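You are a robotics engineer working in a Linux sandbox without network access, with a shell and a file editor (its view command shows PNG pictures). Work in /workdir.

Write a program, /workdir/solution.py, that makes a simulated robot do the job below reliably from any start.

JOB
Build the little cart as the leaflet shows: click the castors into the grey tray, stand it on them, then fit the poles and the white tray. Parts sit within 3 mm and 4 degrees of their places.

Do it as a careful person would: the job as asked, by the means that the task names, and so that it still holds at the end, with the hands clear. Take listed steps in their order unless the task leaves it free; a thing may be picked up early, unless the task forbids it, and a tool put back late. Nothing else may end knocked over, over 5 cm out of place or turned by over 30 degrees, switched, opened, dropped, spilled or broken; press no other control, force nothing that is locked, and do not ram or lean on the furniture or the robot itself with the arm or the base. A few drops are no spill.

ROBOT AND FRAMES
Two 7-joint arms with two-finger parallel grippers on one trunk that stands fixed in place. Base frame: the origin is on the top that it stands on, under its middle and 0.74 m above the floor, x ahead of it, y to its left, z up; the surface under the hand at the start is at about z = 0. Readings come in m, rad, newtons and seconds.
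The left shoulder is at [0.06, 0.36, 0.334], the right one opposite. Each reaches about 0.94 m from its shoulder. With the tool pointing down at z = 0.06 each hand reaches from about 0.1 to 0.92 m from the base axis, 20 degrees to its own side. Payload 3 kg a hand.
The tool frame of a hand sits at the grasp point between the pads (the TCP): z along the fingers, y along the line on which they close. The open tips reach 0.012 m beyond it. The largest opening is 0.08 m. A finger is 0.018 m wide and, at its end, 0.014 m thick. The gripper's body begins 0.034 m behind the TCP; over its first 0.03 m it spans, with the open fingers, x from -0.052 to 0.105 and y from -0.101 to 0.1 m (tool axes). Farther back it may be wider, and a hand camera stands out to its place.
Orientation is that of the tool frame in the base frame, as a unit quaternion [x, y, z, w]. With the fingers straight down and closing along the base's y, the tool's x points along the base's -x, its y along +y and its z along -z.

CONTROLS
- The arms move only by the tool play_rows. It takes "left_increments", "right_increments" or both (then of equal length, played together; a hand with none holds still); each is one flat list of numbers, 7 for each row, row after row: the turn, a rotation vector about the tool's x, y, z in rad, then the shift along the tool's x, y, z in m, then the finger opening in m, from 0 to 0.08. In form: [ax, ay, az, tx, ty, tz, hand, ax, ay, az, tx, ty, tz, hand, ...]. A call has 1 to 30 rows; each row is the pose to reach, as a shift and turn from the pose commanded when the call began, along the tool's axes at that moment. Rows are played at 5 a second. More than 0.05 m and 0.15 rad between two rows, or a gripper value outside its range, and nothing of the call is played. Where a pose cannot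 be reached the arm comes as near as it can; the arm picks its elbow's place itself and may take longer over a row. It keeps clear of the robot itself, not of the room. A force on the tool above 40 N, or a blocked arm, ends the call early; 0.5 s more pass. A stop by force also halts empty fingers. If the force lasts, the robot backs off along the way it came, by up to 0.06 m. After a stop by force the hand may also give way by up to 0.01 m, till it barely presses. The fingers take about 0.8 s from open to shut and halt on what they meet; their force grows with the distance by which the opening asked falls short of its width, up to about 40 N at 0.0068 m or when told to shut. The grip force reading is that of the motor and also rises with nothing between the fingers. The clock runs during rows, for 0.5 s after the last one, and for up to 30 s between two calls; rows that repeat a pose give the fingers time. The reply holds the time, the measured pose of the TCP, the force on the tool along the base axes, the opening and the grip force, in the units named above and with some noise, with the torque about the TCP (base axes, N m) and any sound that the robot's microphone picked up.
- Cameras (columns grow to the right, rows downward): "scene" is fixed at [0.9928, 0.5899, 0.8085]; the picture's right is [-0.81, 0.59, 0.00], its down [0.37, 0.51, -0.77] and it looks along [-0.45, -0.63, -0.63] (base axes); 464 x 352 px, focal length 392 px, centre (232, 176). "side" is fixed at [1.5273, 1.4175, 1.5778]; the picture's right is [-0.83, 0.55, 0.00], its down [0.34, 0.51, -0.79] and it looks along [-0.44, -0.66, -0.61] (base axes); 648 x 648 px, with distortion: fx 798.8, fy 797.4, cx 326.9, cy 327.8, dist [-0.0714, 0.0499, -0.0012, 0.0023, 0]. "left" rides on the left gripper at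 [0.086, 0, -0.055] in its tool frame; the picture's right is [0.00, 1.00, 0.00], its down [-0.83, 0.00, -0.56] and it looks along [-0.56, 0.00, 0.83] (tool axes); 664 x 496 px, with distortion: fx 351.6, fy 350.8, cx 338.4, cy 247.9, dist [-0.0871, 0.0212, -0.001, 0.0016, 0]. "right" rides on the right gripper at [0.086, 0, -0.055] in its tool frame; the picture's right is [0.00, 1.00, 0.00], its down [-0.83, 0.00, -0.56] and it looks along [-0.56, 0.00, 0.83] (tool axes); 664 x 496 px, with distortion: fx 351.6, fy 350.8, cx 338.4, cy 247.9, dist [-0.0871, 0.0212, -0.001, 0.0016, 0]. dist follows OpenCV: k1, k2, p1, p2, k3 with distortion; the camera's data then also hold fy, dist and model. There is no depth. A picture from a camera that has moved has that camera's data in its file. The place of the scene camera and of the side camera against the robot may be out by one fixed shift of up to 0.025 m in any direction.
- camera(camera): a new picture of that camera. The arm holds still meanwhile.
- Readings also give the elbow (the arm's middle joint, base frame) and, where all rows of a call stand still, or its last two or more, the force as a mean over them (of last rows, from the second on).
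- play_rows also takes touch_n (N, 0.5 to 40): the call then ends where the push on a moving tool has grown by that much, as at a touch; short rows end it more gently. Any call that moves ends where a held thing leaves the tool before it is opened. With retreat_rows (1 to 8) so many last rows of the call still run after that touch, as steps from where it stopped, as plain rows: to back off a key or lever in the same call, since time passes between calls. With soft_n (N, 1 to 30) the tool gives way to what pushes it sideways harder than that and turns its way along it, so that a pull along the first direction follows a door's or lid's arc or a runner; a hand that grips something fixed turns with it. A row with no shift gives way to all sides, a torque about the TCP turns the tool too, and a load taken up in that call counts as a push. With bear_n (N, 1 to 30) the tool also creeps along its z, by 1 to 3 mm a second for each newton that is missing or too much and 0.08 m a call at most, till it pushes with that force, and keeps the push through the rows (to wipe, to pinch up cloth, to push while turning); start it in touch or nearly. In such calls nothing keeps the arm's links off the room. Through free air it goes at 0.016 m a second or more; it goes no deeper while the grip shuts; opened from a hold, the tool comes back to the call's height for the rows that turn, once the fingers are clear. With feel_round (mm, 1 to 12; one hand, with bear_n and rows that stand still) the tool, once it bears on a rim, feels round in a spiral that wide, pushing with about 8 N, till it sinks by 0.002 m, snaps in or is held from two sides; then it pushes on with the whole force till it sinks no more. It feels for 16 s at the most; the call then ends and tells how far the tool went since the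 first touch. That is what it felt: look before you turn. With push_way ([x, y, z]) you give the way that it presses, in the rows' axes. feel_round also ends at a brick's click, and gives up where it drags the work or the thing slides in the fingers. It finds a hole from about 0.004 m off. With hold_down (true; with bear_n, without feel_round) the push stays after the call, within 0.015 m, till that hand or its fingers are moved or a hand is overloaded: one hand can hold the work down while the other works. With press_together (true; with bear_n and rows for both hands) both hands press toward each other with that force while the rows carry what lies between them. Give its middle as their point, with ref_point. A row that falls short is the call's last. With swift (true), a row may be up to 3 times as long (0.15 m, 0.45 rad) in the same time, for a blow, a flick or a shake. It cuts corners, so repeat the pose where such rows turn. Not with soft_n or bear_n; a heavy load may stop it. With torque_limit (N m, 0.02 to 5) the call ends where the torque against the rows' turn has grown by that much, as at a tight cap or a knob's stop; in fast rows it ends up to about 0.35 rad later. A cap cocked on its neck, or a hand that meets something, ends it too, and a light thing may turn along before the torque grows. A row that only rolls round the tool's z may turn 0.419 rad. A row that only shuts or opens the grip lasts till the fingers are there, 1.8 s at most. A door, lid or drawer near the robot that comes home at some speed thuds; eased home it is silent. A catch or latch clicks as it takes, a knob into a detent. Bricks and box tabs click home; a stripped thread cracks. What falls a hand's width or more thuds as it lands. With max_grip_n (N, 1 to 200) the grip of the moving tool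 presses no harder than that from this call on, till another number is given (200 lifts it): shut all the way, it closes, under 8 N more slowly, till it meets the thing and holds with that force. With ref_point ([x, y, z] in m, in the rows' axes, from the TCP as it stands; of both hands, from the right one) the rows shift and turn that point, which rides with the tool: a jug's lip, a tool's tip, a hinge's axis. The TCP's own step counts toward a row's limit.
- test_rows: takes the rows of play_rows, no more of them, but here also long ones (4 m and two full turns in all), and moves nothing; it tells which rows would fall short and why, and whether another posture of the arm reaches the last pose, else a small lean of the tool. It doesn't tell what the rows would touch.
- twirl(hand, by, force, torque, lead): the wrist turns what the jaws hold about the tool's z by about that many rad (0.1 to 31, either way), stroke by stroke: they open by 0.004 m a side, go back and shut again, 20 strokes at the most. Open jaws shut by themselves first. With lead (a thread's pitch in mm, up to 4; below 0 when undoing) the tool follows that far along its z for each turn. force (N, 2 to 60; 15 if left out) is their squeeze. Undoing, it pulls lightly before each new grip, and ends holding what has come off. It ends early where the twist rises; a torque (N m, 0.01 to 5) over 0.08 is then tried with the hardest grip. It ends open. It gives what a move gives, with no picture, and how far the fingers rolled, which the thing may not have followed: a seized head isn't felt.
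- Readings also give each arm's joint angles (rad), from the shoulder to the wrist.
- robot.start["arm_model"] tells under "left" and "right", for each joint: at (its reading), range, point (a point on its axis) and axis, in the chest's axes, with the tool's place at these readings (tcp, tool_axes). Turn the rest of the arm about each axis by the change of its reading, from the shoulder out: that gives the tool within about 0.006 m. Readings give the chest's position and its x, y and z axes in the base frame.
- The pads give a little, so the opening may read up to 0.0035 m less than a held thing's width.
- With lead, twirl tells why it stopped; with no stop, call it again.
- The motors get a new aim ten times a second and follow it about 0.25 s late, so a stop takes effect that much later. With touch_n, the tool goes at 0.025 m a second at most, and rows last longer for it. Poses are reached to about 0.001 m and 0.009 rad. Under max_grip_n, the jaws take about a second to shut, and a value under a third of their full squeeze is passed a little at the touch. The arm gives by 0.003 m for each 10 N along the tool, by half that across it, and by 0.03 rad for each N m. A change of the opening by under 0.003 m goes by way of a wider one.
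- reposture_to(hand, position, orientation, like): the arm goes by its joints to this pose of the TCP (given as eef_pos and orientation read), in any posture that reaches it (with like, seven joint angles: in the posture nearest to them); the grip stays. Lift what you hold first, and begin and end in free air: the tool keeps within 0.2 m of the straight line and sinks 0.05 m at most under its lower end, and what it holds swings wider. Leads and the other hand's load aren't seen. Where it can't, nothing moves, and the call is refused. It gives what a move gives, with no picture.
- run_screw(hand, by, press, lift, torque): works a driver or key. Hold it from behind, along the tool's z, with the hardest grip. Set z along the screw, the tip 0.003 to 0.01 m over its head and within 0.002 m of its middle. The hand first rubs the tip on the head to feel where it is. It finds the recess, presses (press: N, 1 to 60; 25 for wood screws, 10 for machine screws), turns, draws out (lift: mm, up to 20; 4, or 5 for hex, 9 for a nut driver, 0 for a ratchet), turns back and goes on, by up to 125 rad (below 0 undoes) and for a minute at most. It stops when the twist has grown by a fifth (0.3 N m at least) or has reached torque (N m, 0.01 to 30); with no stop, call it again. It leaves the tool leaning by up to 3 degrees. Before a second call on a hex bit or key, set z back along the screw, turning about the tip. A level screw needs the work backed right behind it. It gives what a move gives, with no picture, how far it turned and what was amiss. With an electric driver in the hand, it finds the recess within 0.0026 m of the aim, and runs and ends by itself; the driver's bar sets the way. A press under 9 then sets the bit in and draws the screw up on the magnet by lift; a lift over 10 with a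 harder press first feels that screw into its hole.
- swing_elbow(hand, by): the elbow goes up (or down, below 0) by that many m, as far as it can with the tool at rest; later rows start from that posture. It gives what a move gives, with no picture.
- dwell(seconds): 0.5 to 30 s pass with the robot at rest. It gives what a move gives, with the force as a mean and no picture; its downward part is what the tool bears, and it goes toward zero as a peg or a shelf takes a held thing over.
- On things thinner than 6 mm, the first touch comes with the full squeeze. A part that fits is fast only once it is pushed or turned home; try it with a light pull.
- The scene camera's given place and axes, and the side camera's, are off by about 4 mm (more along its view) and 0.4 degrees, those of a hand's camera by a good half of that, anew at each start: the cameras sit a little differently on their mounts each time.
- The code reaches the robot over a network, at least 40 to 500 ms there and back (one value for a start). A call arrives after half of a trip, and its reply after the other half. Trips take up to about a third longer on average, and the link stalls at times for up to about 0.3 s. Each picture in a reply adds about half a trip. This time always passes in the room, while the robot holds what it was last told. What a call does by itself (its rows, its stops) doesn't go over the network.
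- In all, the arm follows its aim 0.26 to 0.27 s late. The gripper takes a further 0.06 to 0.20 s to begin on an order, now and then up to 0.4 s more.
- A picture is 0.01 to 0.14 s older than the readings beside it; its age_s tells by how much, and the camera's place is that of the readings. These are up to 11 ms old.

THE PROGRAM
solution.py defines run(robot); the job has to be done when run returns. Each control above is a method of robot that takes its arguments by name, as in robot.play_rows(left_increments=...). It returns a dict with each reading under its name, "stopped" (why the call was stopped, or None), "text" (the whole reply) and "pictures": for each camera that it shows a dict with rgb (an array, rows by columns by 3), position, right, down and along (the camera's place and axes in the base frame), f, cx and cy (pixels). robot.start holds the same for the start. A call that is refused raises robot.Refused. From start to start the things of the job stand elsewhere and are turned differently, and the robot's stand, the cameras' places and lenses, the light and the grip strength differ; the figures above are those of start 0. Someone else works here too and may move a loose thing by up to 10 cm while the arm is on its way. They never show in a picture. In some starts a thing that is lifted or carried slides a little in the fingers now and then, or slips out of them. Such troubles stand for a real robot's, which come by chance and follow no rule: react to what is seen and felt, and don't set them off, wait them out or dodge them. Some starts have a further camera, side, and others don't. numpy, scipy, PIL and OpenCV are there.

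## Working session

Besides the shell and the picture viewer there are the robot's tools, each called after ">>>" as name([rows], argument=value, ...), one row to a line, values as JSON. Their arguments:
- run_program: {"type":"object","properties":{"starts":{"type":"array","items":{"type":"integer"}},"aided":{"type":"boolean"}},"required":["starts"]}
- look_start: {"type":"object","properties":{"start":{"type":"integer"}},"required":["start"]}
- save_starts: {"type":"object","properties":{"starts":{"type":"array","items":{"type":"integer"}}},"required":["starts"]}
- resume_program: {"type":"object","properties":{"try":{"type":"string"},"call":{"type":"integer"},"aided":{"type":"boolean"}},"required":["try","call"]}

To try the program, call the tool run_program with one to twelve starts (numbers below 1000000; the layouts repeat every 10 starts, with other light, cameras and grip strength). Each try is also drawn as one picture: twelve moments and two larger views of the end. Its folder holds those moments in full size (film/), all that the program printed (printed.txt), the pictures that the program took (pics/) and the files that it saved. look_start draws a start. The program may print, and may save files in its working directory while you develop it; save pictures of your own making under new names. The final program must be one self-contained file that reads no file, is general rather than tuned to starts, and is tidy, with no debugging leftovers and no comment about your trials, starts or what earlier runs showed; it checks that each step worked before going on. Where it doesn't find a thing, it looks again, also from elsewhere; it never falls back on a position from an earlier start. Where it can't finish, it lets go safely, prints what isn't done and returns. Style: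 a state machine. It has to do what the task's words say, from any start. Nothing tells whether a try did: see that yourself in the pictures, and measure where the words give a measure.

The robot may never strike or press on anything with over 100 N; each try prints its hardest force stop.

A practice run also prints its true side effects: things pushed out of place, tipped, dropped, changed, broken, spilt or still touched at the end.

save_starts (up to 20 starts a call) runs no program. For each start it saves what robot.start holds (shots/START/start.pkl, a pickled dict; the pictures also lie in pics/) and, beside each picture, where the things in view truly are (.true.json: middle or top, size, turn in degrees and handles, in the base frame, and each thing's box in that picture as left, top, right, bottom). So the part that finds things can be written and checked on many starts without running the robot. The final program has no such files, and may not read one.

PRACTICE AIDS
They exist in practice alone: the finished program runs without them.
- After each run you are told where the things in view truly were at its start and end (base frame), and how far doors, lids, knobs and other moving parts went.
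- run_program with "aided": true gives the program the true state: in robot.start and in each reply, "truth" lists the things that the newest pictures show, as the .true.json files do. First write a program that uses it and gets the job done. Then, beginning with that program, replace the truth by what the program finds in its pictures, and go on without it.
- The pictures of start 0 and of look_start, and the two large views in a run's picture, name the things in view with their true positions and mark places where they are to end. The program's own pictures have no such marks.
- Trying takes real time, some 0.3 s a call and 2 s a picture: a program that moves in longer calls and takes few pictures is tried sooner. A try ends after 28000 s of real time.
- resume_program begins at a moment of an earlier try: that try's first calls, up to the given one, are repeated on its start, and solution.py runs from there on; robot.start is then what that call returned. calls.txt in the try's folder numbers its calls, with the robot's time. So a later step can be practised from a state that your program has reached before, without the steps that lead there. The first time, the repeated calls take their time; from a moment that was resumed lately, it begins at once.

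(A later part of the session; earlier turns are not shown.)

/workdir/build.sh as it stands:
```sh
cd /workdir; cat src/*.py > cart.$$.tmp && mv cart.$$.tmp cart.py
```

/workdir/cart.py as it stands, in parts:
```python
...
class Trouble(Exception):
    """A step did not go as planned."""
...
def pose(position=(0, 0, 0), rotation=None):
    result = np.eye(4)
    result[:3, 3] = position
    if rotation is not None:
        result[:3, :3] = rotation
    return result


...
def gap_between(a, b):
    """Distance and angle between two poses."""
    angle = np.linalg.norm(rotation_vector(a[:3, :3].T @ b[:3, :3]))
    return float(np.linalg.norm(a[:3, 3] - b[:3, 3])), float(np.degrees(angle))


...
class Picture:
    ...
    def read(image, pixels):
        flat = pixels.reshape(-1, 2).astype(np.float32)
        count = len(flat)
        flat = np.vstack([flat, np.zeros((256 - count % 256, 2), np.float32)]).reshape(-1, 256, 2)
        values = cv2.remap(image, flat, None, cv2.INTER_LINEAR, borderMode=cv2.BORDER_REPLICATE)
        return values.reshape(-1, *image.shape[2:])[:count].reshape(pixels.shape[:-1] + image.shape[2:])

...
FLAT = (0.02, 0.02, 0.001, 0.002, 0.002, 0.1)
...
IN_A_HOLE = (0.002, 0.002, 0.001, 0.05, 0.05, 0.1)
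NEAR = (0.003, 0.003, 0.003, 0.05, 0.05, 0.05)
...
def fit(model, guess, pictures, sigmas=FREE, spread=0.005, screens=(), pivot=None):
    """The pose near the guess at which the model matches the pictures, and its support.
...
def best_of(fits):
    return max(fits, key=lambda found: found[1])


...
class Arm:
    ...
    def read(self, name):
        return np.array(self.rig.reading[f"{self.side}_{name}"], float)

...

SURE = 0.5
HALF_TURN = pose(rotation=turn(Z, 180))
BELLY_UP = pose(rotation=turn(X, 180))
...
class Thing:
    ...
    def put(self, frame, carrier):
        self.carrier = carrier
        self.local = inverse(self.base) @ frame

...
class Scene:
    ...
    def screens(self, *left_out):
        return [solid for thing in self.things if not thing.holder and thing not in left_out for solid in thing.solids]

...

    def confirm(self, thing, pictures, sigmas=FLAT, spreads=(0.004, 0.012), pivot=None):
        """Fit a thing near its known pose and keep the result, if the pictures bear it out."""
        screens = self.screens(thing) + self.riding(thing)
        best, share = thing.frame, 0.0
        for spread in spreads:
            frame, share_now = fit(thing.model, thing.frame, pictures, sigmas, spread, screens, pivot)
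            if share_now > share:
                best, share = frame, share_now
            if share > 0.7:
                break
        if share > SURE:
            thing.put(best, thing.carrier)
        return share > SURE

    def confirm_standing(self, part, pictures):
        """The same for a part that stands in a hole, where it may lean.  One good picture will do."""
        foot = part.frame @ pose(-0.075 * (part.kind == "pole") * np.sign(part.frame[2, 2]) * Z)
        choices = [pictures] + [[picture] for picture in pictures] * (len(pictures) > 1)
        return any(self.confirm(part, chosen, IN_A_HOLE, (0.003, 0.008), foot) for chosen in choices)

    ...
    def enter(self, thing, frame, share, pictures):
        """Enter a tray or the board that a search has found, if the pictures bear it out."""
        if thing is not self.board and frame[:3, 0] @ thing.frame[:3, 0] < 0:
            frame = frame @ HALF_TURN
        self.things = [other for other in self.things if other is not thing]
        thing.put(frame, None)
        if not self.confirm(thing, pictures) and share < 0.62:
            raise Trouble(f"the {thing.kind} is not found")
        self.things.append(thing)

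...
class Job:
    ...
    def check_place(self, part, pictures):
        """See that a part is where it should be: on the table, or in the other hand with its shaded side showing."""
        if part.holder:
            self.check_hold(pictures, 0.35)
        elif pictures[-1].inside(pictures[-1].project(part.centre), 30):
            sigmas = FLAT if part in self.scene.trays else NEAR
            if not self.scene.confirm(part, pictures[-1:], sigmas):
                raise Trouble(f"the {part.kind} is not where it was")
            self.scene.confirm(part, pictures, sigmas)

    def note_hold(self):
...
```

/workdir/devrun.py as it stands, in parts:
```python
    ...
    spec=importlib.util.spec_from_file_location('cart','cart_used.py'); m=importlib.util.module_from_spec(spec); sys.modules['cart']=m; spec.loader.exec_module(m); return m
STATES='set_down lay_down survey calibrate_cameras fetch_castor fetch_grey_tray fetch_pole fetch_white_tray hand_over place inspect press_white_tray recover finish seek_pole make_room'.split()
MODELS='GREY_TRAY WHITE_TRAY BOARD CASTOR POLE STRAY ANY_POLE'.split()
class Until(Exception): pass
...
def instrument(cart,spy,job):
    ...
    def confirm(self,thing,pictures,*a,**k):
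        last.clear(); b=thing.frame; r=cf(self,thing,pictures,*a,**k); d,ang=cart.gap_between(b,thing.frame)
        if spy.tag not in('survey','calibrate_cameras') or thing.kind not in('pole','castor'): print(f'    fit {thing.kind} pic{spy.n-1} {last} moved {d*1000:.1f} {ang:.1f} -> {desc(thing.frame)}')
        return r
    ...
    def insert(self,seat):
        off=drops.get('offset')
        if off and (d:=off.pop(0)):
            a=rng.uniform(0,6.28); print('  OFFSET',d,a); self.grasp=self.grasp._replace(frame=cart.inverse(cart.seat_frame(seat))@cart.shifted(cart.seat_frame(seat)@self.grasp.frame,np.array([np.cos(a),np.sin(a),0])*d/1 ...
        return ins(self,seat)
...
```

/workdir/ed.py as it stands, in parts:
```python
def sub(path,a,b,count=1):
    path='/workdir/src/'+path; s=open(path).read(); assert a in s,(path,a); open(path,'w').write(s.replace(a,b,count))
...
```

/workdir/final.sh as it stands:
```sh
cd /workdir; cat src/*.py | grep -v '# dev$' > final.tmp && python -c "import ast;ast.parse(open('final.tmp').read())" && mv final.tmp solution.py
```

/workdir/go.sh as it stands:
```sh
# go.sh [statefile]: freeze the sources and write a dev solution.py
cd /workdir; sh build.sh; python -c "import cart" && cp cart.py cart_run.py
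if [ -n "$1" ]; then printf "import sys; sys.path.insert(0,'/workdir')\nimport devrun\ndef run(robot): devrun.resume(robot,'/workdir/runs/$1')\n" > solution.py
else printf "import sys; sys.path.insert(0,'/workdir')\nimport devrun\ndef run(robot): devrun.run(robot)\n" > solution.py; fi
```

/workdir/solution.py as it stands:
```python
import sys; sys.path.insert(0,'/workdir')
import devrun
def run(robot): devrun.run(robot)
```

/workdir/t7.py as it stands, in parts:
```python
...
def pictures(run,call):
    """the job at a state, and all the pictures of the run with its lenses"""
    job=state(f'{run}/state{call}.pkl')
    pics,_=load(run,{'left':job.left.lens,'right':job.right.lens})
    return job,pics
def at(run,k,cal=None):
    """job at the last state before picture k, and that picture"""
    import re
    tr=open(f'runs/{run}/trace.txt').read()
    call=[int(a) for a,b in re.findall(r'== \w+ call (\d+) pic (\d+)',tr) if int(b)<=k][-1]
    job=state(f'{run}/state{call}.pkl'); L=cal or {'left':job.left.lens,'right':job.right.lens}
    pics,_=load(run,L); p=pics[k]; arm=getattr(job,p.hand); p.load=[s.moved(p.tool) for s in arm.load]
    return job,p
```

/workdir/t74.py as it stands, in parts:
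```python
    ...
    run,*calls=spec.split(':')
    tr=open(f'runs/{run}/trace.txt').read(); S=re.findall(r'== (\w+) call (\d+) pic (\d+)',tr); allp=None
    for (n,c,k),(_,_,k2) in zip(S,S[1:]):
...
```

```bash
cd /workdir && cat > t78.py <<'E'
import re,glob,collections,numpy as np
S=collections.defaultdict(list); low=[]
for f in sorted(glob.glob('runs/03[4-9]_*/trace.txt')+glob.glob('runs/04*/trace.txt')):
    st=None; prev=None
    for l in open(f):
        m=re.match(r'== (\w+)',l)
        if m: st=m.group(1)
        m=re.match(r'\s+fit ([a-z ]+) pic(\d+) \[([^\]]*)\] moved ([\d.]+) ([\d.]+)',l)
        if m:
            sh=max(float(x) for x in re.findall(r'\d\.\d+',m.group(3))); key=(m.group(1),m.group(2))
            joint=prev==key; prev=key
            S[(st,m.group(1),joint)].append(sh)
            if sh<0.7 and m.group(1) not in('castor','pole') or float(m.group(4))>5 and sh>0.5 or sh<0.55: low.append((f.split('/')[1],st,joint,l.strip()[:110]))
for k,v in sorted(S.items()): print(k,len(v),np.round(np.percentile(v,[0,5,25,50]),2))
for x in low: print(*x)
E
python t78.py
```

```text
('calibrate_cameras', 'board', False) 36 [0.64 0.68 0.73 0.8 ]
('calibrate_cameras', 'grey tray', False) 36 [0.6  0.68 0.87 0.94]
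('calibrate_cameras', 'white tray', False) 36 [0.74 0.76 0.87 0.9 ]
('fetch_castor', 'castor', False) 422 [0.36 0.67 0.79 0.84]
('fetch_castor', 'castor', True) 420 [0.57 0.7  0.79 0.83]
('fetch_grey_tray', 'grey tray', False) 52 [0.81 0.9  0.91 0.92]
('fetch_grey_tray', 'grey tray', True) 52 [0.8  0.83 0.91 0.92]
('fetch_pole', 'pole', False) 184 [0.53 0.71 0.78 0.82]
('fetch_pole', 'pole', True) 184 [0.49 0.69 0.77 0.81]
('fetch_white_tray', 'white tray', False) 59 [0.19 0.25 0.78 0.84]
('fetch_white_tray', 'white tray', True) 55 [0.38 0.75 0.82 0.85]
('inspect', 'grey tray', False) 22 [0.68 0.69 0.72 0.75]
('inspect', 'white tray', False) 22 [0.81 0.83 0.86 0.88]
('place', 'board', False) 16 [0.54 0.6  0.72 0.9 ]
('place', 'grey tray', False) 264 [0.59 0.72 0.82 0.87]
('survey', 'board', False) 163 [0.19 0.64 0.78 0.91]
('survey', 'board', True) 1 [0.77 0.77 0.77 0.77]
('survey', 'grey tray', False) 159 [0.24 0.55 0.76 0.85]
('survey', 'grey tray', True) 2 [0.47 0.48 0.54 0.6 ]
('survey', 'white tray', False) 159 [0.15 0.61 0.83 0.89]
('survey', 'white tray', True) 5 [0.8  0.83 0.94 0.95]
034_start13 fetch_castor False fit castor pic50 [0.33, 0.36] moved 0.0 0.0 -> [ 542.82 -609.49   19.61] yaw -60.56 z [ 0.5504 -0.8328  0.0587
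034_start16 calibrate_cameras False fit board pic13 [0.69, 0.69] moved 2.4 0.0 -> [ 510.7  -402.3     1.51] yaw -0.09 z [0.0001 0.0003 1.    ]
034_start2 survey False fit board pic3 [0.64, 0.64] moved 0.1 0.0 -> [ 509.55 -399.83   -0.52] yaw -0.07 z [ 0.0004 -0.0005  1.    ]
034_start2 calibrate_cameras False fit board pic13 [0.69, 0.69] moved 2.9 0.5 -> [ 509.66 -402.76   -0.51] yaw 0.39 z [ 0.0008 -0.      1.    ]
034_start2 calibrate_cameras False fit grey tray pic13 [0.66, 0.66] moved 1.1 0.3 -> [482.06 -57.91   0.26] yaw 84.46 z [-0.0005 -0.0003 -1.    ]
034_start2 survey False fit grey tray pic19 [0.65, 0.66] moved 0.2 0.0 -> [481.97 -57.82   0.4 ] yaw 84.43 z [-0.0006  0.0001 -1.    ]
035_start13 place False fit board pic58 [0.54, 0.54] moved 1.4 0.1 -> [ 509.72 -402.35    1.03] yaw 0.14 z [-0.0007  0.0006  1.    ]
035_start2 survey False fit board pic3 [0.65, 0.65] moved 0.1 0.0 -> [ 509.47 -399.83   -0.48] yaw -0.02 z [0.0005 0.0001 1.    ]
035_start2 calibrate_cameras False fit board pic13 [0.69, 0.69] moved 3.1 0.4 -> [ 509.69 -402.87   -0.22] yaw 0.36 z [0.0006 0.0002 1.    ]
035_start2 calibrate_cameras False fit grey tray pic13 [0.6, 0.6] moved 0.8 0.0 -> [483.87 -58.17   0.21] yaw 84.72 z [-0.0002 -0.0009 -1.    ]
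035_start2 survey False fit grey tray pic19 [0.58, 0.58] moved 0.4 0.0 -> [484.02 -57.88   0.35] yaw 84.68 z [-0.0003 -0.0005 -1.    ]
035_start2 survey False fit grey tray pic34 [0.52, 0.52] moved 1.4 0.3 -> [485.22 -57.45   0.4 ] yaw 84.33 z [-0.0001 -0.0002 -1.    ]
035_start2 survey False fit grey tray pic40 [0.6, 0.61] moved 1.9 0.0 -> [483.41 -57.14  -0.02] yaw 84.33 z [-0.0002 -0.0001 -1.    ]
035_start2 survey False fit grey tray pic44 [0.66, 0.65] moved 1.6 0.1 -> [482.15 -58.1    0.16] yaw 84.21 z [-0.0005 -0.     -1.    ]
035_start2 survey False fit grey tray pic52 [0.63, 0.63] moved 3.4 0.1 -> [485.54 -57.63   0.23] yaw 84.28 z [-0.0007 -0.     -1.    ]
035_start2 survey False fit grey tray pic58 [0.52, 0.52] moved 0.4 0.0 -> [485.15 -57.47   0.26] yaw 84.33 z [-0.0007 -0.0002 -1.    ]
035_start2 survey False fit grey tray pic64 [0.66, 0.66] moved 2.1 0.1 -> [483.1  -57.13   0.15] yaw 84.19 z [-0.0007 -0.0001 -1.    ]
035_start2 survey False fit grey tray pic68 [0.66, 0.66] moved 1.3 0.1 -> [482.36 -58.13   0.44] yaw 84.24 z [-0.001  -0.0001 -1.    ]
035_start2 survey False fit grey tray pic74 [0.53, 0.53] moved 2.9 0.1 -> [485.18 -57.5    0.06] yaw 84.33 z [-0.0011 -0.0001 -1.    ]
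035_start5 survey False fit grey tray pic3 [0.62, 0.62] moved 0.7 0.1 -> [461.   -78.98   1.34] yaw 89.32 z [ 0.0002 -0.0006 -1.    ]
035_start5 place False fit grey tray pic44 [0.68, 0.68] moved 0.6 0.1 -> [459.45 -80.57   1.31] yaw 90.25 z [ 0.0008  0.0004 -1.    ]
035_start5 place False fit grey tray pic53 [0.59, 0.59] moved 1.7 0.1 -> [460.66 -80.51   1.21] yaw 89.86 z [ 0.0013  0.0015 -1.    ]
035_start5 survey False fit grey tray pic55 [0.63, 0.63] moved 0.9 1.2 -> [460.12 -81.1    1.53] yaw 88.61 z [ 0.0009  0.0016 -1.    ]
035_start5 survey False fit grey tray pic86 [0.24, 0.22] moved 0.0 0.0 -> [461.33 -81.46   1.13] yaw 88.14 z [ 0.001   0.0007 -1.    ]
035_start9 survey False fit board pic3 [0.64, 0.64] moved 0.5 0.0 -> [ 508.73 -408.77   -1.81] yaw -0.16 z [0.0003 0.0007 1.    ]
035_start9 survey False fit grey tray pic3 [0.55, 0.55] moved 0.8 0.0 -> [473.8  -83.24  -2.03] yaw 87.07 z [-0.0001  0.0002 -1.    ]
035_start9 calibrate_cameras False fit board pic13 [0.81] moved 6.5 0.2 -> [ 510.79 -402.71   -0.87] yaw 0.03 z [0.0003 0.0007 1.    ]
037_start41 survey False fit grey tray pic3 [0.61, 0.52] moved 1.6 0.9 -> [494.98 -94.19   1.25] yaw 89.98 z [-0.0005 -0.0002 -1.    ]
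038_start41 survey False fit grey tray pic3 [0.51, 0.53] moved 0.8 0.3 -> [496.27 -94.     1.31] yaw 90.55 z [ 0.      0.0004 -1.    ]
038_start43 survey False fit board pic3 [0.61, 0.61] moved 0.0 0.0 -> [ 508.06 -405.65    0.16] yaw 0.24 z [0.     0.0004 1.    ]
038_start43 place False fit grey tray pic39 [0.69, 0.68] moved 0.2 0.0 -> [488.23 -87.39   0.59] yaw 90.07 z [ 0.      0.0007 -1.    ]
038_start43 place False fit board pic61 [0.63, 0.63] moved 1.2 0.1 -> [ 509.07 -403.53    0.84] yaw 0.01 z [ 0.0002 -0.0009  1.    ]
038_start43 fetch_castor False fit castor pic62 [0.5, 0.67] moved 6.8 1.2 -> [ 637.29 -433.59   53.39] yaw -149.72 z [ 0.0076 -0.0173 -0.9998
038_start45 survey False fit board pic80 [0.95] moved 7.9 0.5 -> [ 510.71 -394.81    0.58] yaw -0.50 z [-0.0009  0.0007  1.    ]
038_start45 survey False fit board pic87 [0.51, 0.92] moved 7.9 0.5 -> [ 510.79 -402.71    0.77] yaw -0.04 z [-0.0007  0.001   1.    ]
038_start49 survey False fit board pic3 [0.69, 0.69] moved 0.3 0.0 -> [ 511.52 -401.62   -1.5 ] yaw 0.09 z [-0.0006 -0.0006  1.    ]
038_start49 survey False fit grey tray pic3 [0.64, 0.64] moved 0.2 0.0 -> [478.29 -76.29  -1.26] yaw 87.33 z [ 0.0004  0.0005 -1.    ]
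039_start52 survey False fit grey tray pic3 [0.66, 0.65] moved 0.3 0.0 -> [481.29 -59.93  -1.54] yaw 84.47 z [ 0.0001  0.0004 -1.    ]
039_start53 survey False fit board pic3 [0.67, 0.67] moved 0.8 0.0 -> [ 507.93 -406.85    2.46] yaw -0.07 z [0.0001 0.0001 1.    ]
039_start53 place False fit board pic34 [0.61, 0.62] moved 0.2 0.1 -> [ 508.84 -403.22    0.92] yaw -0.00 z [0.0007 0.0004 1.    ]
039_start55 inspect False fit grey tray pic64 [0.68, 0.67] moved 0.0 0.0 -> [479.74 -70.21  89.74] yaw -89.95 z [-0.0001 -0.0008  1.    
039_start56 survey False fit board pic3 [0.69, 0.69] moved 1.0 0.0 -> [ 509.33 -403.45    2.59] yaw -0.16 z [ 0.0003 -0.0003  1.    ]
039_start56 survey False fit grey tray pic3 [0.64, 0.64] moved 0.8 0.0 -> [499.99 -93.4    3.54] yaw 89.93 z [-0.0002 -0.0002 -1.    ]
040_start57 survey False fit grey tray pic3 [0.65, 0.65] moved 0.6 0.0 -> [ 472.66 -124.13   -3.29] yaw 88.17 z [ 0.0003  0.0007 -1.   
040_start58 survey False fit board pic3 [0.67, 0.67] moved 0.6 0.0 -> [ 506.33 -403.78    2.3 ] yaw -0.05 z [0.0008 0.0003 1.    ]
040_start58 survey False fit grey tray pic3 [0.65, 0.65] moved 0.4 0.0 -> [469.01 -71.73  -2.88] yaw 87.74 z [-0.0003 -0.0003 -1.    ]
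040_start59 fetch_white_tray False fit white tray pic55 [0.19, 0.19] moved 0.0 0.0 -> [513.39 248.66  40.4 ] yaw 79.90 z [ 0.0007 -0.0006  1.    
040_start59 survey False fit white tray pic59 [0.17, 0.22] moved 0.0 0.0 -> [513.39 248.66  40.4 ] yaw 79.90 z [ 0.0007 -0.0006  1.    
040_start60 survey False fit board pic3 [0.61, 0.61] moved 1.6 0.0 -> [ 507.7  -406.35    2.88] yaw -0.01 z [ 0.0003 -0.0005  1.    ]
040_start60 calibrate_cameras False fit board pic13 [0.77] moved 5.3 0.2 -> [ 510.08 -402.08    0.95] yaw 0.20 z [ 0.0002 -0.0005  1.    ]
040_start61 fetch_white_tray False fit white tray pic63 [0.18, 0.2] moved 0.0 0.0 -> [495.8  303.16  39.88] yaw -44.25 z [0.0003 0.0005 1.    ]
040_start61 survey False fit white tray pic67 [0.14, 0.16] moved 0.0 0.0 -> [495.8  303.16  39.88] yaw -44.25 z [0.0003 0.0005 1.    ]
040_start64 survey False fit board pic3 [0.63, 0.62] moved 0.6 0.0 -> [ 507.91 -400.87    2.49] yaw -0.04 z [0.0003 0.0002 1.    ]
040_start64 survey False fit grey tray pic3 [0.64, 0.63] moved 0.1 0.0 -> [466.17 -73.64   0.3 ] yaw 90.61 z [-0.0004 -0.0005 -1.    ]
040_start64 survey False fit white tray pic3 [0.54, 0.54] moved 0.2 0.0 -> [514.85 323.85  40.55] yaw 25.01 z [-0.0003 -0.0003  1.    ]
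040_start64 calibrate_cameras False fit board pic13 [0.66, 0.66] moved 3.2 0.2 -> [ 509.66 -403.31    1.53] yaw -0.23 z [0.0004 0.0004 1.    ]
040_start64 survey False fit white tray pic57 [0.48, 0.48] moved 0.0 0.0 -> [706.11 -25.18  59.24] yaw -138.90 z [0.3793 0.0672 0.9228]
040_start64 survey False fit grey tray pic61 [0.74] moved 5.8 1.6 -> [481.09 -63.63  89.06] yaw -88.59 z [ 0.0008 -0.0005  1.    ]
040_start64 fetch_white_tray False fit white tray pic62 [0.67, 0.67] moved 9.4 0.1 -> [708.4  -18.88  45.1 ] yaw -138.87 z [ 0.4466 -0.0189  0.89
040_start64 fetch_white_tray True fit white tray pic62 [0.66, 0.66] moved 0.5 0.0 -> [708.17 -19.15  45.38] yaw -138.88 z [ 0.4466 -0.0191  0.89
040_start64 place False fit grey tray pic64 [0.68, 0.68] moved 0.9 0.0 -> [481.98 -63.94  89.01] yaw -88.59 z [ 0.0008 -0.0005  1.    
041_start62 survey False fit board pic3 [0.69, 0.69] moved 0.0 0.0 -> [ 515.09 -402.77   -0.12] yaw 0.33 z [-0.0003 -0.0004  1.    ]
041_start62 survey False fit white tray pic3 [0.67, 0.67] moved 1.0 0.1 -> [570.09 240.39  38.11] yaw 4.31 z [-0.0003  0.0001  1.    ]
041_start62 calibrate_cameras False fit grey tray pic13 [0.68, 0.68] moved 1.3 0.1 -> [485.15 -58.15   0.46] yaw 84.45 z [ 0.0026 -0.0002 -1.    ]
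041_start62 survey False fit grey tray pic31 [0.64, 0.64] moved 0.0 0.0 -> [484.95 -56.1    0.82] yaw 84.33 z [ 0.0003 -0.0001 -1.    ]
041_start62 survey False fit grey tray pic39 [0.68, 0.68] moved 1.0 0.3 -> [480.66 -70.01  89.75] yaw -90.26 z [-0.0003 -0.0004  1.    
041_start63 survey False fit grey tray pic3 [0.66, 0.66] moved 0.1 0.0 -> [488.03 -90.85  -0.56] yaw 90.08 z [-0.0006  0.0005 -1.    ]
041_start65 fetch_castor False fit castor pic33 [0.55, 0.63] moved 6.3 1.4 -> [ 637.65 -433.85   53.81] yaw -149.55 z [ 0.0202 -0.0108 -0.999
041_start66 fetch_white_tray False fit white tray pic59 [0.17, 0.24] moved 0.0 0.0 -> [445.02 237.83  40.09] yaw 8.44 z [-0.0001  0.0005  1.    ]
041_start66 survey False fit white tray pic63 [0.15, 0.15] moved 0.0 0.0 -> [445.02 237.83  40.09] yaw 8.44 z [-0.0001  0.0005  1.    ]
041_start68 survey False fit board pic3 [0.67, 0.67] moved 0.7 0.0 -> [ 511.   -401.41    2.5 ] yaw 0.16 z [-0.0002 -0.0001  1.    ]
041_start68 survey False fit grey tray pic3 [0.53, 0.43] moved 1.7 0.6 -> [469.42 -71.8    1.43] yaw 87.41 z [-0.     -0.0006 -1.    ]
041_start68 survey False fit white tray pic3 [0.59, 0.59] moved 0.0 0.0 -> [574.83 273.54  40.99] yaw -80.90 z [0.0002 0.0001 1.    ]
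041_start69 survey False fit board pic3 [0.46, 0.46] moved 0.0 0.0 -> [ 507.68 -401.01   -0.79] yaw -0.24 z [0.0001 0.0002 1.    ]
041_start69 survey False fit board pic7 [0.36, 0.36] moved 0.0 0.0 -> [ 507.93 -401.54    0.11] yaw -0.14 z [-0.      0.0001  1.    ]
041_start69 survey False fit board pic11 [0.47, 0.47] moved 0.0 0.0 -> [ 505.59 -402.39   -0.48] yaw -179.98 z [-0.0001 -0.0001  1.    
041_start69 survey False fit board pic13 [0.49, 0.51] moved 0.1 0.0 -> [ 504.06 -401.18    0.2 ] yaw -179.93 z [0.0002 0.0001 1.    ]
041_start69 survey False fit grey tray pic13 [0.54, 0.36] moved 0.9 0.0 -> [477.54 -76.71  -1.31] yaw 87.26 z [ 0.0004 -0.0003 -1.    ]
041_start69 calibrate_cameras False fit board pic23 [0.54, 0.64] moved 3.4 0.1 -> [ 507.05 -402.68    0.48] yaw -179.86 z [-0.0001  0.0002  1.    
041_start69 survey False fit board pic32 [0.18, 0.19] moved 0.0 0.0 -> [ 507.05 -402.68    0.48] yaw -179.86 z [-0.0001  0.0002  1.    
041_start69 fetch_castor False fit castor pic38 [0.43, 0.42] moved 0.0 0.0 -> [ 353.48 -460.71   53.11] yaw 44.78 z [ 0.0675 -0.0644 -0.9956]
041_start69 survey False fit board pic42 [0.53, 0.79] moved 14.2 0.8 -> [ 304.27 -445.53    0.71] yaw 53.13 z [0.0021 0.0012 1.    ]
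041_start69 place False fit grey tray pic131 [0.68, 0.68] moved 5.1 0.0 -> [480.15 -93.51  88.64] yaw -89.90 z [ 0.0003 -0.0002  1.   
041_start69 place False fit grey tray pic133 [0.73] moved 5.9 0.0 -> [480.26 -87.57  88.77] yaw -89.94 z [ 0.0002 -0.0002  1.    ]
041_start69 fetch_pole False fit pole pic153 [0.53, 0.5] moved 0.3 0.3 -> [ 202.95 -512.19  103.57] yaw 23.46 z [-0.0018  0.002  -1.    ]
041_start69 fetch_pole True fit pole pic153 [0.52, 0.51] moved 0.2 0.1 -> [ 202.88 -512.3   103.38] yaw 23.46 z [-0.0032  0.0012 -1.    ]
041_start69 fetch_pole True fit pole pic154 [0.49, 0.47] moved 0.0 0.0 -> [ 202.58 -512.92  103.84] yaw 23.46 z [ 0.0004  0.0026 -1.    ]
041_start70 survey False fit board pic3 [0.65, 0.65] moved 0.4 0.1 -> [ 508.23 -402.15    1.07] yaw 0.36 z [0.0004 0.0005 1.    ]
041_start70 survey False fit grey tray pic3 [0.66, 0.66] moved 0.0 0.0 -> [462.94 -71.82   0.13] yaw 83.75 z [ 0.0003 -0.0001 -1.    ]
041_start71 place False fit board pic34 [0.64, 0.65] moved 2.2 0.6 -> [ 508.92 -401.23    1.48] yaw -0.61 z [0.0005 0.0002 1.    ]
041_start71 place False fit grey tray pic45 [0.68, 0.68] moved 1.6 0.0 -> [499.22 -93.98   1.07] yaw 90.47 z [-0.0016  0.0003 -1.    ]
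041_start71 fetch_white_tray False fit white tray pic67 [0.5, 0.56] moved 21.3 0.1 -> [514.79 294.55  39.95] yaw -44.51 z [0.0016 0.0009 1.    ]
041_start71 fetch_white_tray True fit white tray pic67 [0.37, 0.38] moved 0.0 0.0 -> [514.79 294.55  39.95] yaw -44.51 z [0.0016 0.0009 1.    ]
041_start71 survey False fit grey tray pic73 [0.3, 0.49] moved 0.0 0.0 -> [480.42 -70.1   89.95] yaw -90.12 z [0.0008 0.0003 1.    ]
041_start71 survey True fit grey tray pic73 [0.25, 0.47] moved 0.0 0.0 -> [467.91 -85.91  87.62] yaw -85.12 z [ 0.0001 -0.0001  1.    
041_start71 survey False fit white tray pic77 [0.44, 0.43] moved 0.0 0.0 -> [480.   210.    41.79] yaw -0.11 z [0.005  0.0014 1.    ]
041_start73 survey False fit grey tray pic3 [0.62, 0.62] moved 0.5 0.0 -> [488.94 -84.78   3.44] yaw 90.10 z [-0.0001 -0.0002 -1.    ]
041_start73 survey False fit white tray pic3 [0.6, 0.61] moved 0.3 0.0 -> [532.58 261.09  40.67] yaw -55.96 z [-0.0008  0.0003  1.    ]
041_start77 fetch_white_tray False fit white tray pic92 [0.25, 0.2] moved 0.0 0.0 -> [463.78 211.74  39.31] yaw 4.08 z [-0.0017  0.0028  1.    ]
041_start77 survey False fit white tray pic96 [0.16, 0.18] moved 0.0 0.0 -> [463.78 211.74  39.31] yaw 4.08 z [-0.0017  0.0028  1.    ]
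041_start77 inspect False fit grey tray pic102 [0.69, 0.69] moved 0.2 0.0 -> [480.18 -70.23  88.57] yaw 89.66 z [-0.0015  0.001   1.    
```

```bash
cd /workdir && cat > t79.py <<'E'
from t7 import *
import re
for run in sys.argv[1:]:
    tr=open(f'runs/{run}/trace.txt').read(); S=re.findall(r'== (\w+) call (\d+) pic (\d+)',tr)
    i=[k for k,s in enumerate(S) if s[0]=='fetch_white_tray'][0]; n,c,k=S[i]; k=int(k)
    job,allp=pictures(run,c); sc=job.scene
    sv=[(int(s[2]),int(s2[2])) for s,s2 in zip(S[:i],S[1:]) if s[0]=='survey'][-1]
    for name,P in (('survey',allp[sv[0]:sv[1]]),('far',allp[k:k+1]),('near',allp[k+1:k+2]),('both',allp[k:k+2])):
        for thing in (sc.white,):
            f0=thing.frame; out=[]
            for ax in (X,Y):
              for d in (0,0.015,-0.03,0.05,-0.075,0.1):
                thing.put(f0@pose(d*ax),None); scr=sc.screens(thing)
                fr,sh=best_of(fit(thing.model,thing.frame,P,FLAT,s,scr) for s in (0.004,0.012))
                out.append(f'{sh:.2f}/{gap_between(fr,f0)[0]*1000:.0f}')
              out.append('|')
            thing.put(f0,None); print(run,name,thing.kind,*out)
E
sh build.sh; python t79.py 041_start63 041_start65 041_start68 041_start70 041_start73 041_start75
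```

```text
041_start63 survey white tray 0.86/0 0.86/0 0.46/22 0.44/41 0.35/72 0.36/97 | 0.86/0 0.86/0 0.45/22 0.31/42 0.27/76 0.23/97 |
041_start63 far white tray 0.91/1 0.91/1 0.56/27 0.43/46 0.42/72 0.37/99 | 0.91/1 0.91/1 0.39/33 0.31/49 0.22/75 0.27/99 |
041_start63 near white tray 0.75/1 0.75/1 0.71/1 0.47/43 0.47/72 0.39/98 | 0.75/1 0.75/1 0.38/27 0.24/50 0.28/75 0.25/102 |
041_start63 both white tray 0.85/1 0.85/1 0.55/23 0.46/44 0.46/58 0.38/99 | 0.85/1 0.85/1 0.39/28 0.29/50 0.24/74 0.25/100 |
041_start65 survey white tray 0.92/0 0.92/0 0.47/25 0.39/48 0.35/76 0.35/99 | 0.92/0 0.93/0 0.37/22 0.31/42 0.24/74 0.24/99 |
041_start65 far white tray 0.86/1 0.86/1 0.55/25 0.53/37 0.37/76 0.36/100 | 0.86/1 0.86/1 0.28/29 0.22/50 0.19/74 0.21/100 |
041_start65 near white tray 0.78/1 0.78/1 0.78/1 0.46/51 0.44/71 0.45/89 | 0.78/1 0.78/1 0.28/29 0.20/49 0.24/76 0.21/100 |
041_start65 both white tray 0.81/1 0.81/1 0.81/1 0.51/28 0.37/73 0.39/90 | 0.81/1 0.81/1 0.28/28 0.22/49 0.21/75 0.22/100 |
041_start68 survey white tray 0.87/0 0.87/0 0.43/23 0.39/55 0.38/70 0.33/100 | 0.87/0 0.87/0 0.40/23 0.34/42 0.29/70 0.26/97 |
041_start68 far white tray 0.79/1 0.79/1 0.55/24 0.35/47 0.38/66 0.31/92 | 0.79/1 0.79/1 0.28/22 0.20/49 0.18/74 0.20/100 |
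041_start68 near white tray 0.75/1 0.75/1 0.62/2 0.28/48 0.45/59 0.27/100 | 0.75/1 0.74/1 0.32/30 0.22/51 0.22/75 0.22/100 |
041_start68 both white tray 0.78/1 0.79/1 0.51/24 0.34/48 0.41/58 0.31/94 | 0.78/1 0.78/1 0.26/29 0.21/49 0.18/75 0.19/99 |
041_start70 survey white tray 0.92/0 0.92/0 0.45/25 0.39/47 0.34/76 0.34/99 | 0.92/0 0.92/0 0.40/23 0.32/43 0.28/77 0.26/99 |
041_start70 far white tray 0.81/1 0.81/1 0.56/17 0.41/49 0.42/59 0.36/98 | 0.81/1 0.82/1 0.27/22 0.20/50 0.21/75 0.23/99 |
041_start70 near white tray 0.78/1 0.78/1 0.78/1 0.44/46 0.50/58 0.39/95 | 0.78/1 0.78/1 0.32/28 0.24/52 0.27/73 0.24/101 |
041_start70 both white tray 0.77/1 0.77/1 0.52/27 0.39/48 0.43/57 0.35/95 | 0.77/1 0.76/1 0.28/30 0.22/50 0.24/74 0.20/100 |
041_start73 survey white tray 0.91/0 0.91/0 0.46/25 0.47/41 0.35/73 0.37/94 | 0.91/0 0.91/0 0.44/21 0.31/42 0.27/76 0.24/98 |
041_start73 far white tray 0.91/1 0.91/1 0.91/1 0.41/50 0.47/60 0.36/98 | 0.91/1 0.91/1 0.38/20 0.25/51 0.22/74 0.25/100 |
041_start73 near white tray 0.77/1 0.78/1 0.73/2 0.37/47 0.43/69 0.33/95 | 0.77/1 0.77/1 0.38/28 0.26/47 0.25/78 0.25/101 |
041_start73 both white tray 0.87/1 0.87/1 0.87/1 0.43/49 0.46/57 0.36/94 | 0.87/1 0.87/1 0.35/26 0.25/52 0.21/75 0.21/98 |
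041_start75 survey white tray 0.93/0 0.93/0 0.47/25 0.42/47 0.35/81 0.36/98 | 0.93/0 0.93/0 0.42/28 0.35/44 0.28/73 0.28/99 |
041_start75 far white tray 0.76/1 0.77/1 0.45/25 0.39/41 0.32/76 0.28/92 | 0.76/1 0.76/1 0.32/30 0.23/50 0.22/75 0.22/99 |
041_start75 near white tray 0.81/1 0.83/1 0.80/1 0.47/25 0.37/75 0.39/98 | 0.81/1 0.56/1 0.33/29 0.24/52 0.30/76 0.24/101 |
041_start75 both white tray 0.82/1 0.82/1 0.82/1 0.49/28 0.32/74 0.31/91 | 0.82/1 0.82/1 0.33/30 0.24/49 0.23/75 0.22/100 |
```

```bash
cd /workdir && cat ed.py && cat > /tmp/e.py <<'E'
import sys; sys.path.insert(0,'/workdir')
from ed import *
sub(H,'''            sigmas = FLAT if part in self.scene.trays else NEAR
            if not self.scene.confirm(part, pictures[-1:], sigmas):
                raise Trouble(f"the {part.kind} is not where it was")
            self.scene.confirm(part, pictures, sigmas)
''','''            is_tray = part in self.scene.trays
            sigmas, least_share = FLAT if is_tray else NEAR, QUITE_SURE if is_tray and self.setbacks < 3 else SURE
            if not all(self.scene.confirm(part, chosen, sigmas, least_share) for chosen in (pictures[-1:], pictures)):
                raise Trouble(f"the {part.kind} is not where it was")
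''')
sub(F,'''SURE = 0.5
''','''# Shares of a thing's edges that have to match.  A tray that has slid along its length may still reach the lower one.
SURE, QUITE_SURE = 0.5, 0.62
''')
sub(F,'sigmas=FLAT, spreads=(0.004, 0.012), pivot=None):','sigmas=FLAT, least_share=SURE, spreads=(0.004, 0.012), pivot=None):')
sub(F,'''        if share > SURE:
            thing.put(best, thing.carrier)
        return share > SURE
''','''        if share > least_share:
            thing.put(best, thing.carrier)
        return share > least_share
''')
sub(F,'chosen, IN_A_HOLE, (0.003, 0.008), foot)','chosen, IN_A_HOLE, SURE, (0.003, 0.008), foot)')
sub(F,'and share < 0.62:','and share < QUITE_SURE:')
E
python /tmp/e.py; grep -n "confirm(" src/*.py; sed -i "s/calibrate_cameras fetch_castor/calibrate_cameras take_stock fetch_castor/; s/spy.tag not in('survey','calibrate_cameras')/spy.tag not in('survey','calibrate_cameras','take_stock')/" devrun.py; sh final.sh; python lint.py; sh go.sh; cat drops setbacks
```

```text
def sub(path,a,b,count=1):
    path='/workdir/src/'+path; s=open(path).read(); assert a in s,(path,a); open(path,'w').write(s.replace(a,b,count))
def between(path,a,b,new):
    path='/workdir/src/'+path; s=open(path).read(); i=s.index(a); j=s.index(b,i) if b else len(s); open(path,'w').write(s[:i]+new+s[j:])
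A,B,C,D,E,F,G,H='a_geometry.py b_models.py c_pictures.py d_search.py e_arms.py f_scene.py g_planning.py h_job.py'.split()
src/f_scene.py:133:    def confirm(self, thing, pictures, sigmas=FLAT, least_share=SURE, spreads=(0.004, 0.012), pivot=None):
src/f_scene.py:151:        return any(self.confirm(part, chosen, IN_A_HOLE, SURE, (0.003, 0.008), foot) for chosen in choices)
src/f_scene.py:160:            thing.holder or not self.in_view(thing, pictures) or self.confirm(thing, pictures))
src/f_scene.py:180:        if not self.confirm(thing, pictures) and share < QUITE_SURE:
src/h_job.py:335:            if not all(self.scene.confirm(part, chosen, sigmas, least_share) for chosen in (pictures[-1:], pictures)):
src/h_job.py:428:        if not scene.confirm(seat.carrier, pictures):
src/h_job.py:486:        if not (scene.confirm(scene.grey, pictures) and scene.confirm(white, pictures, TILTED)):
unused arg edges_toward eye
long 0 lines 2683
{}
8
```

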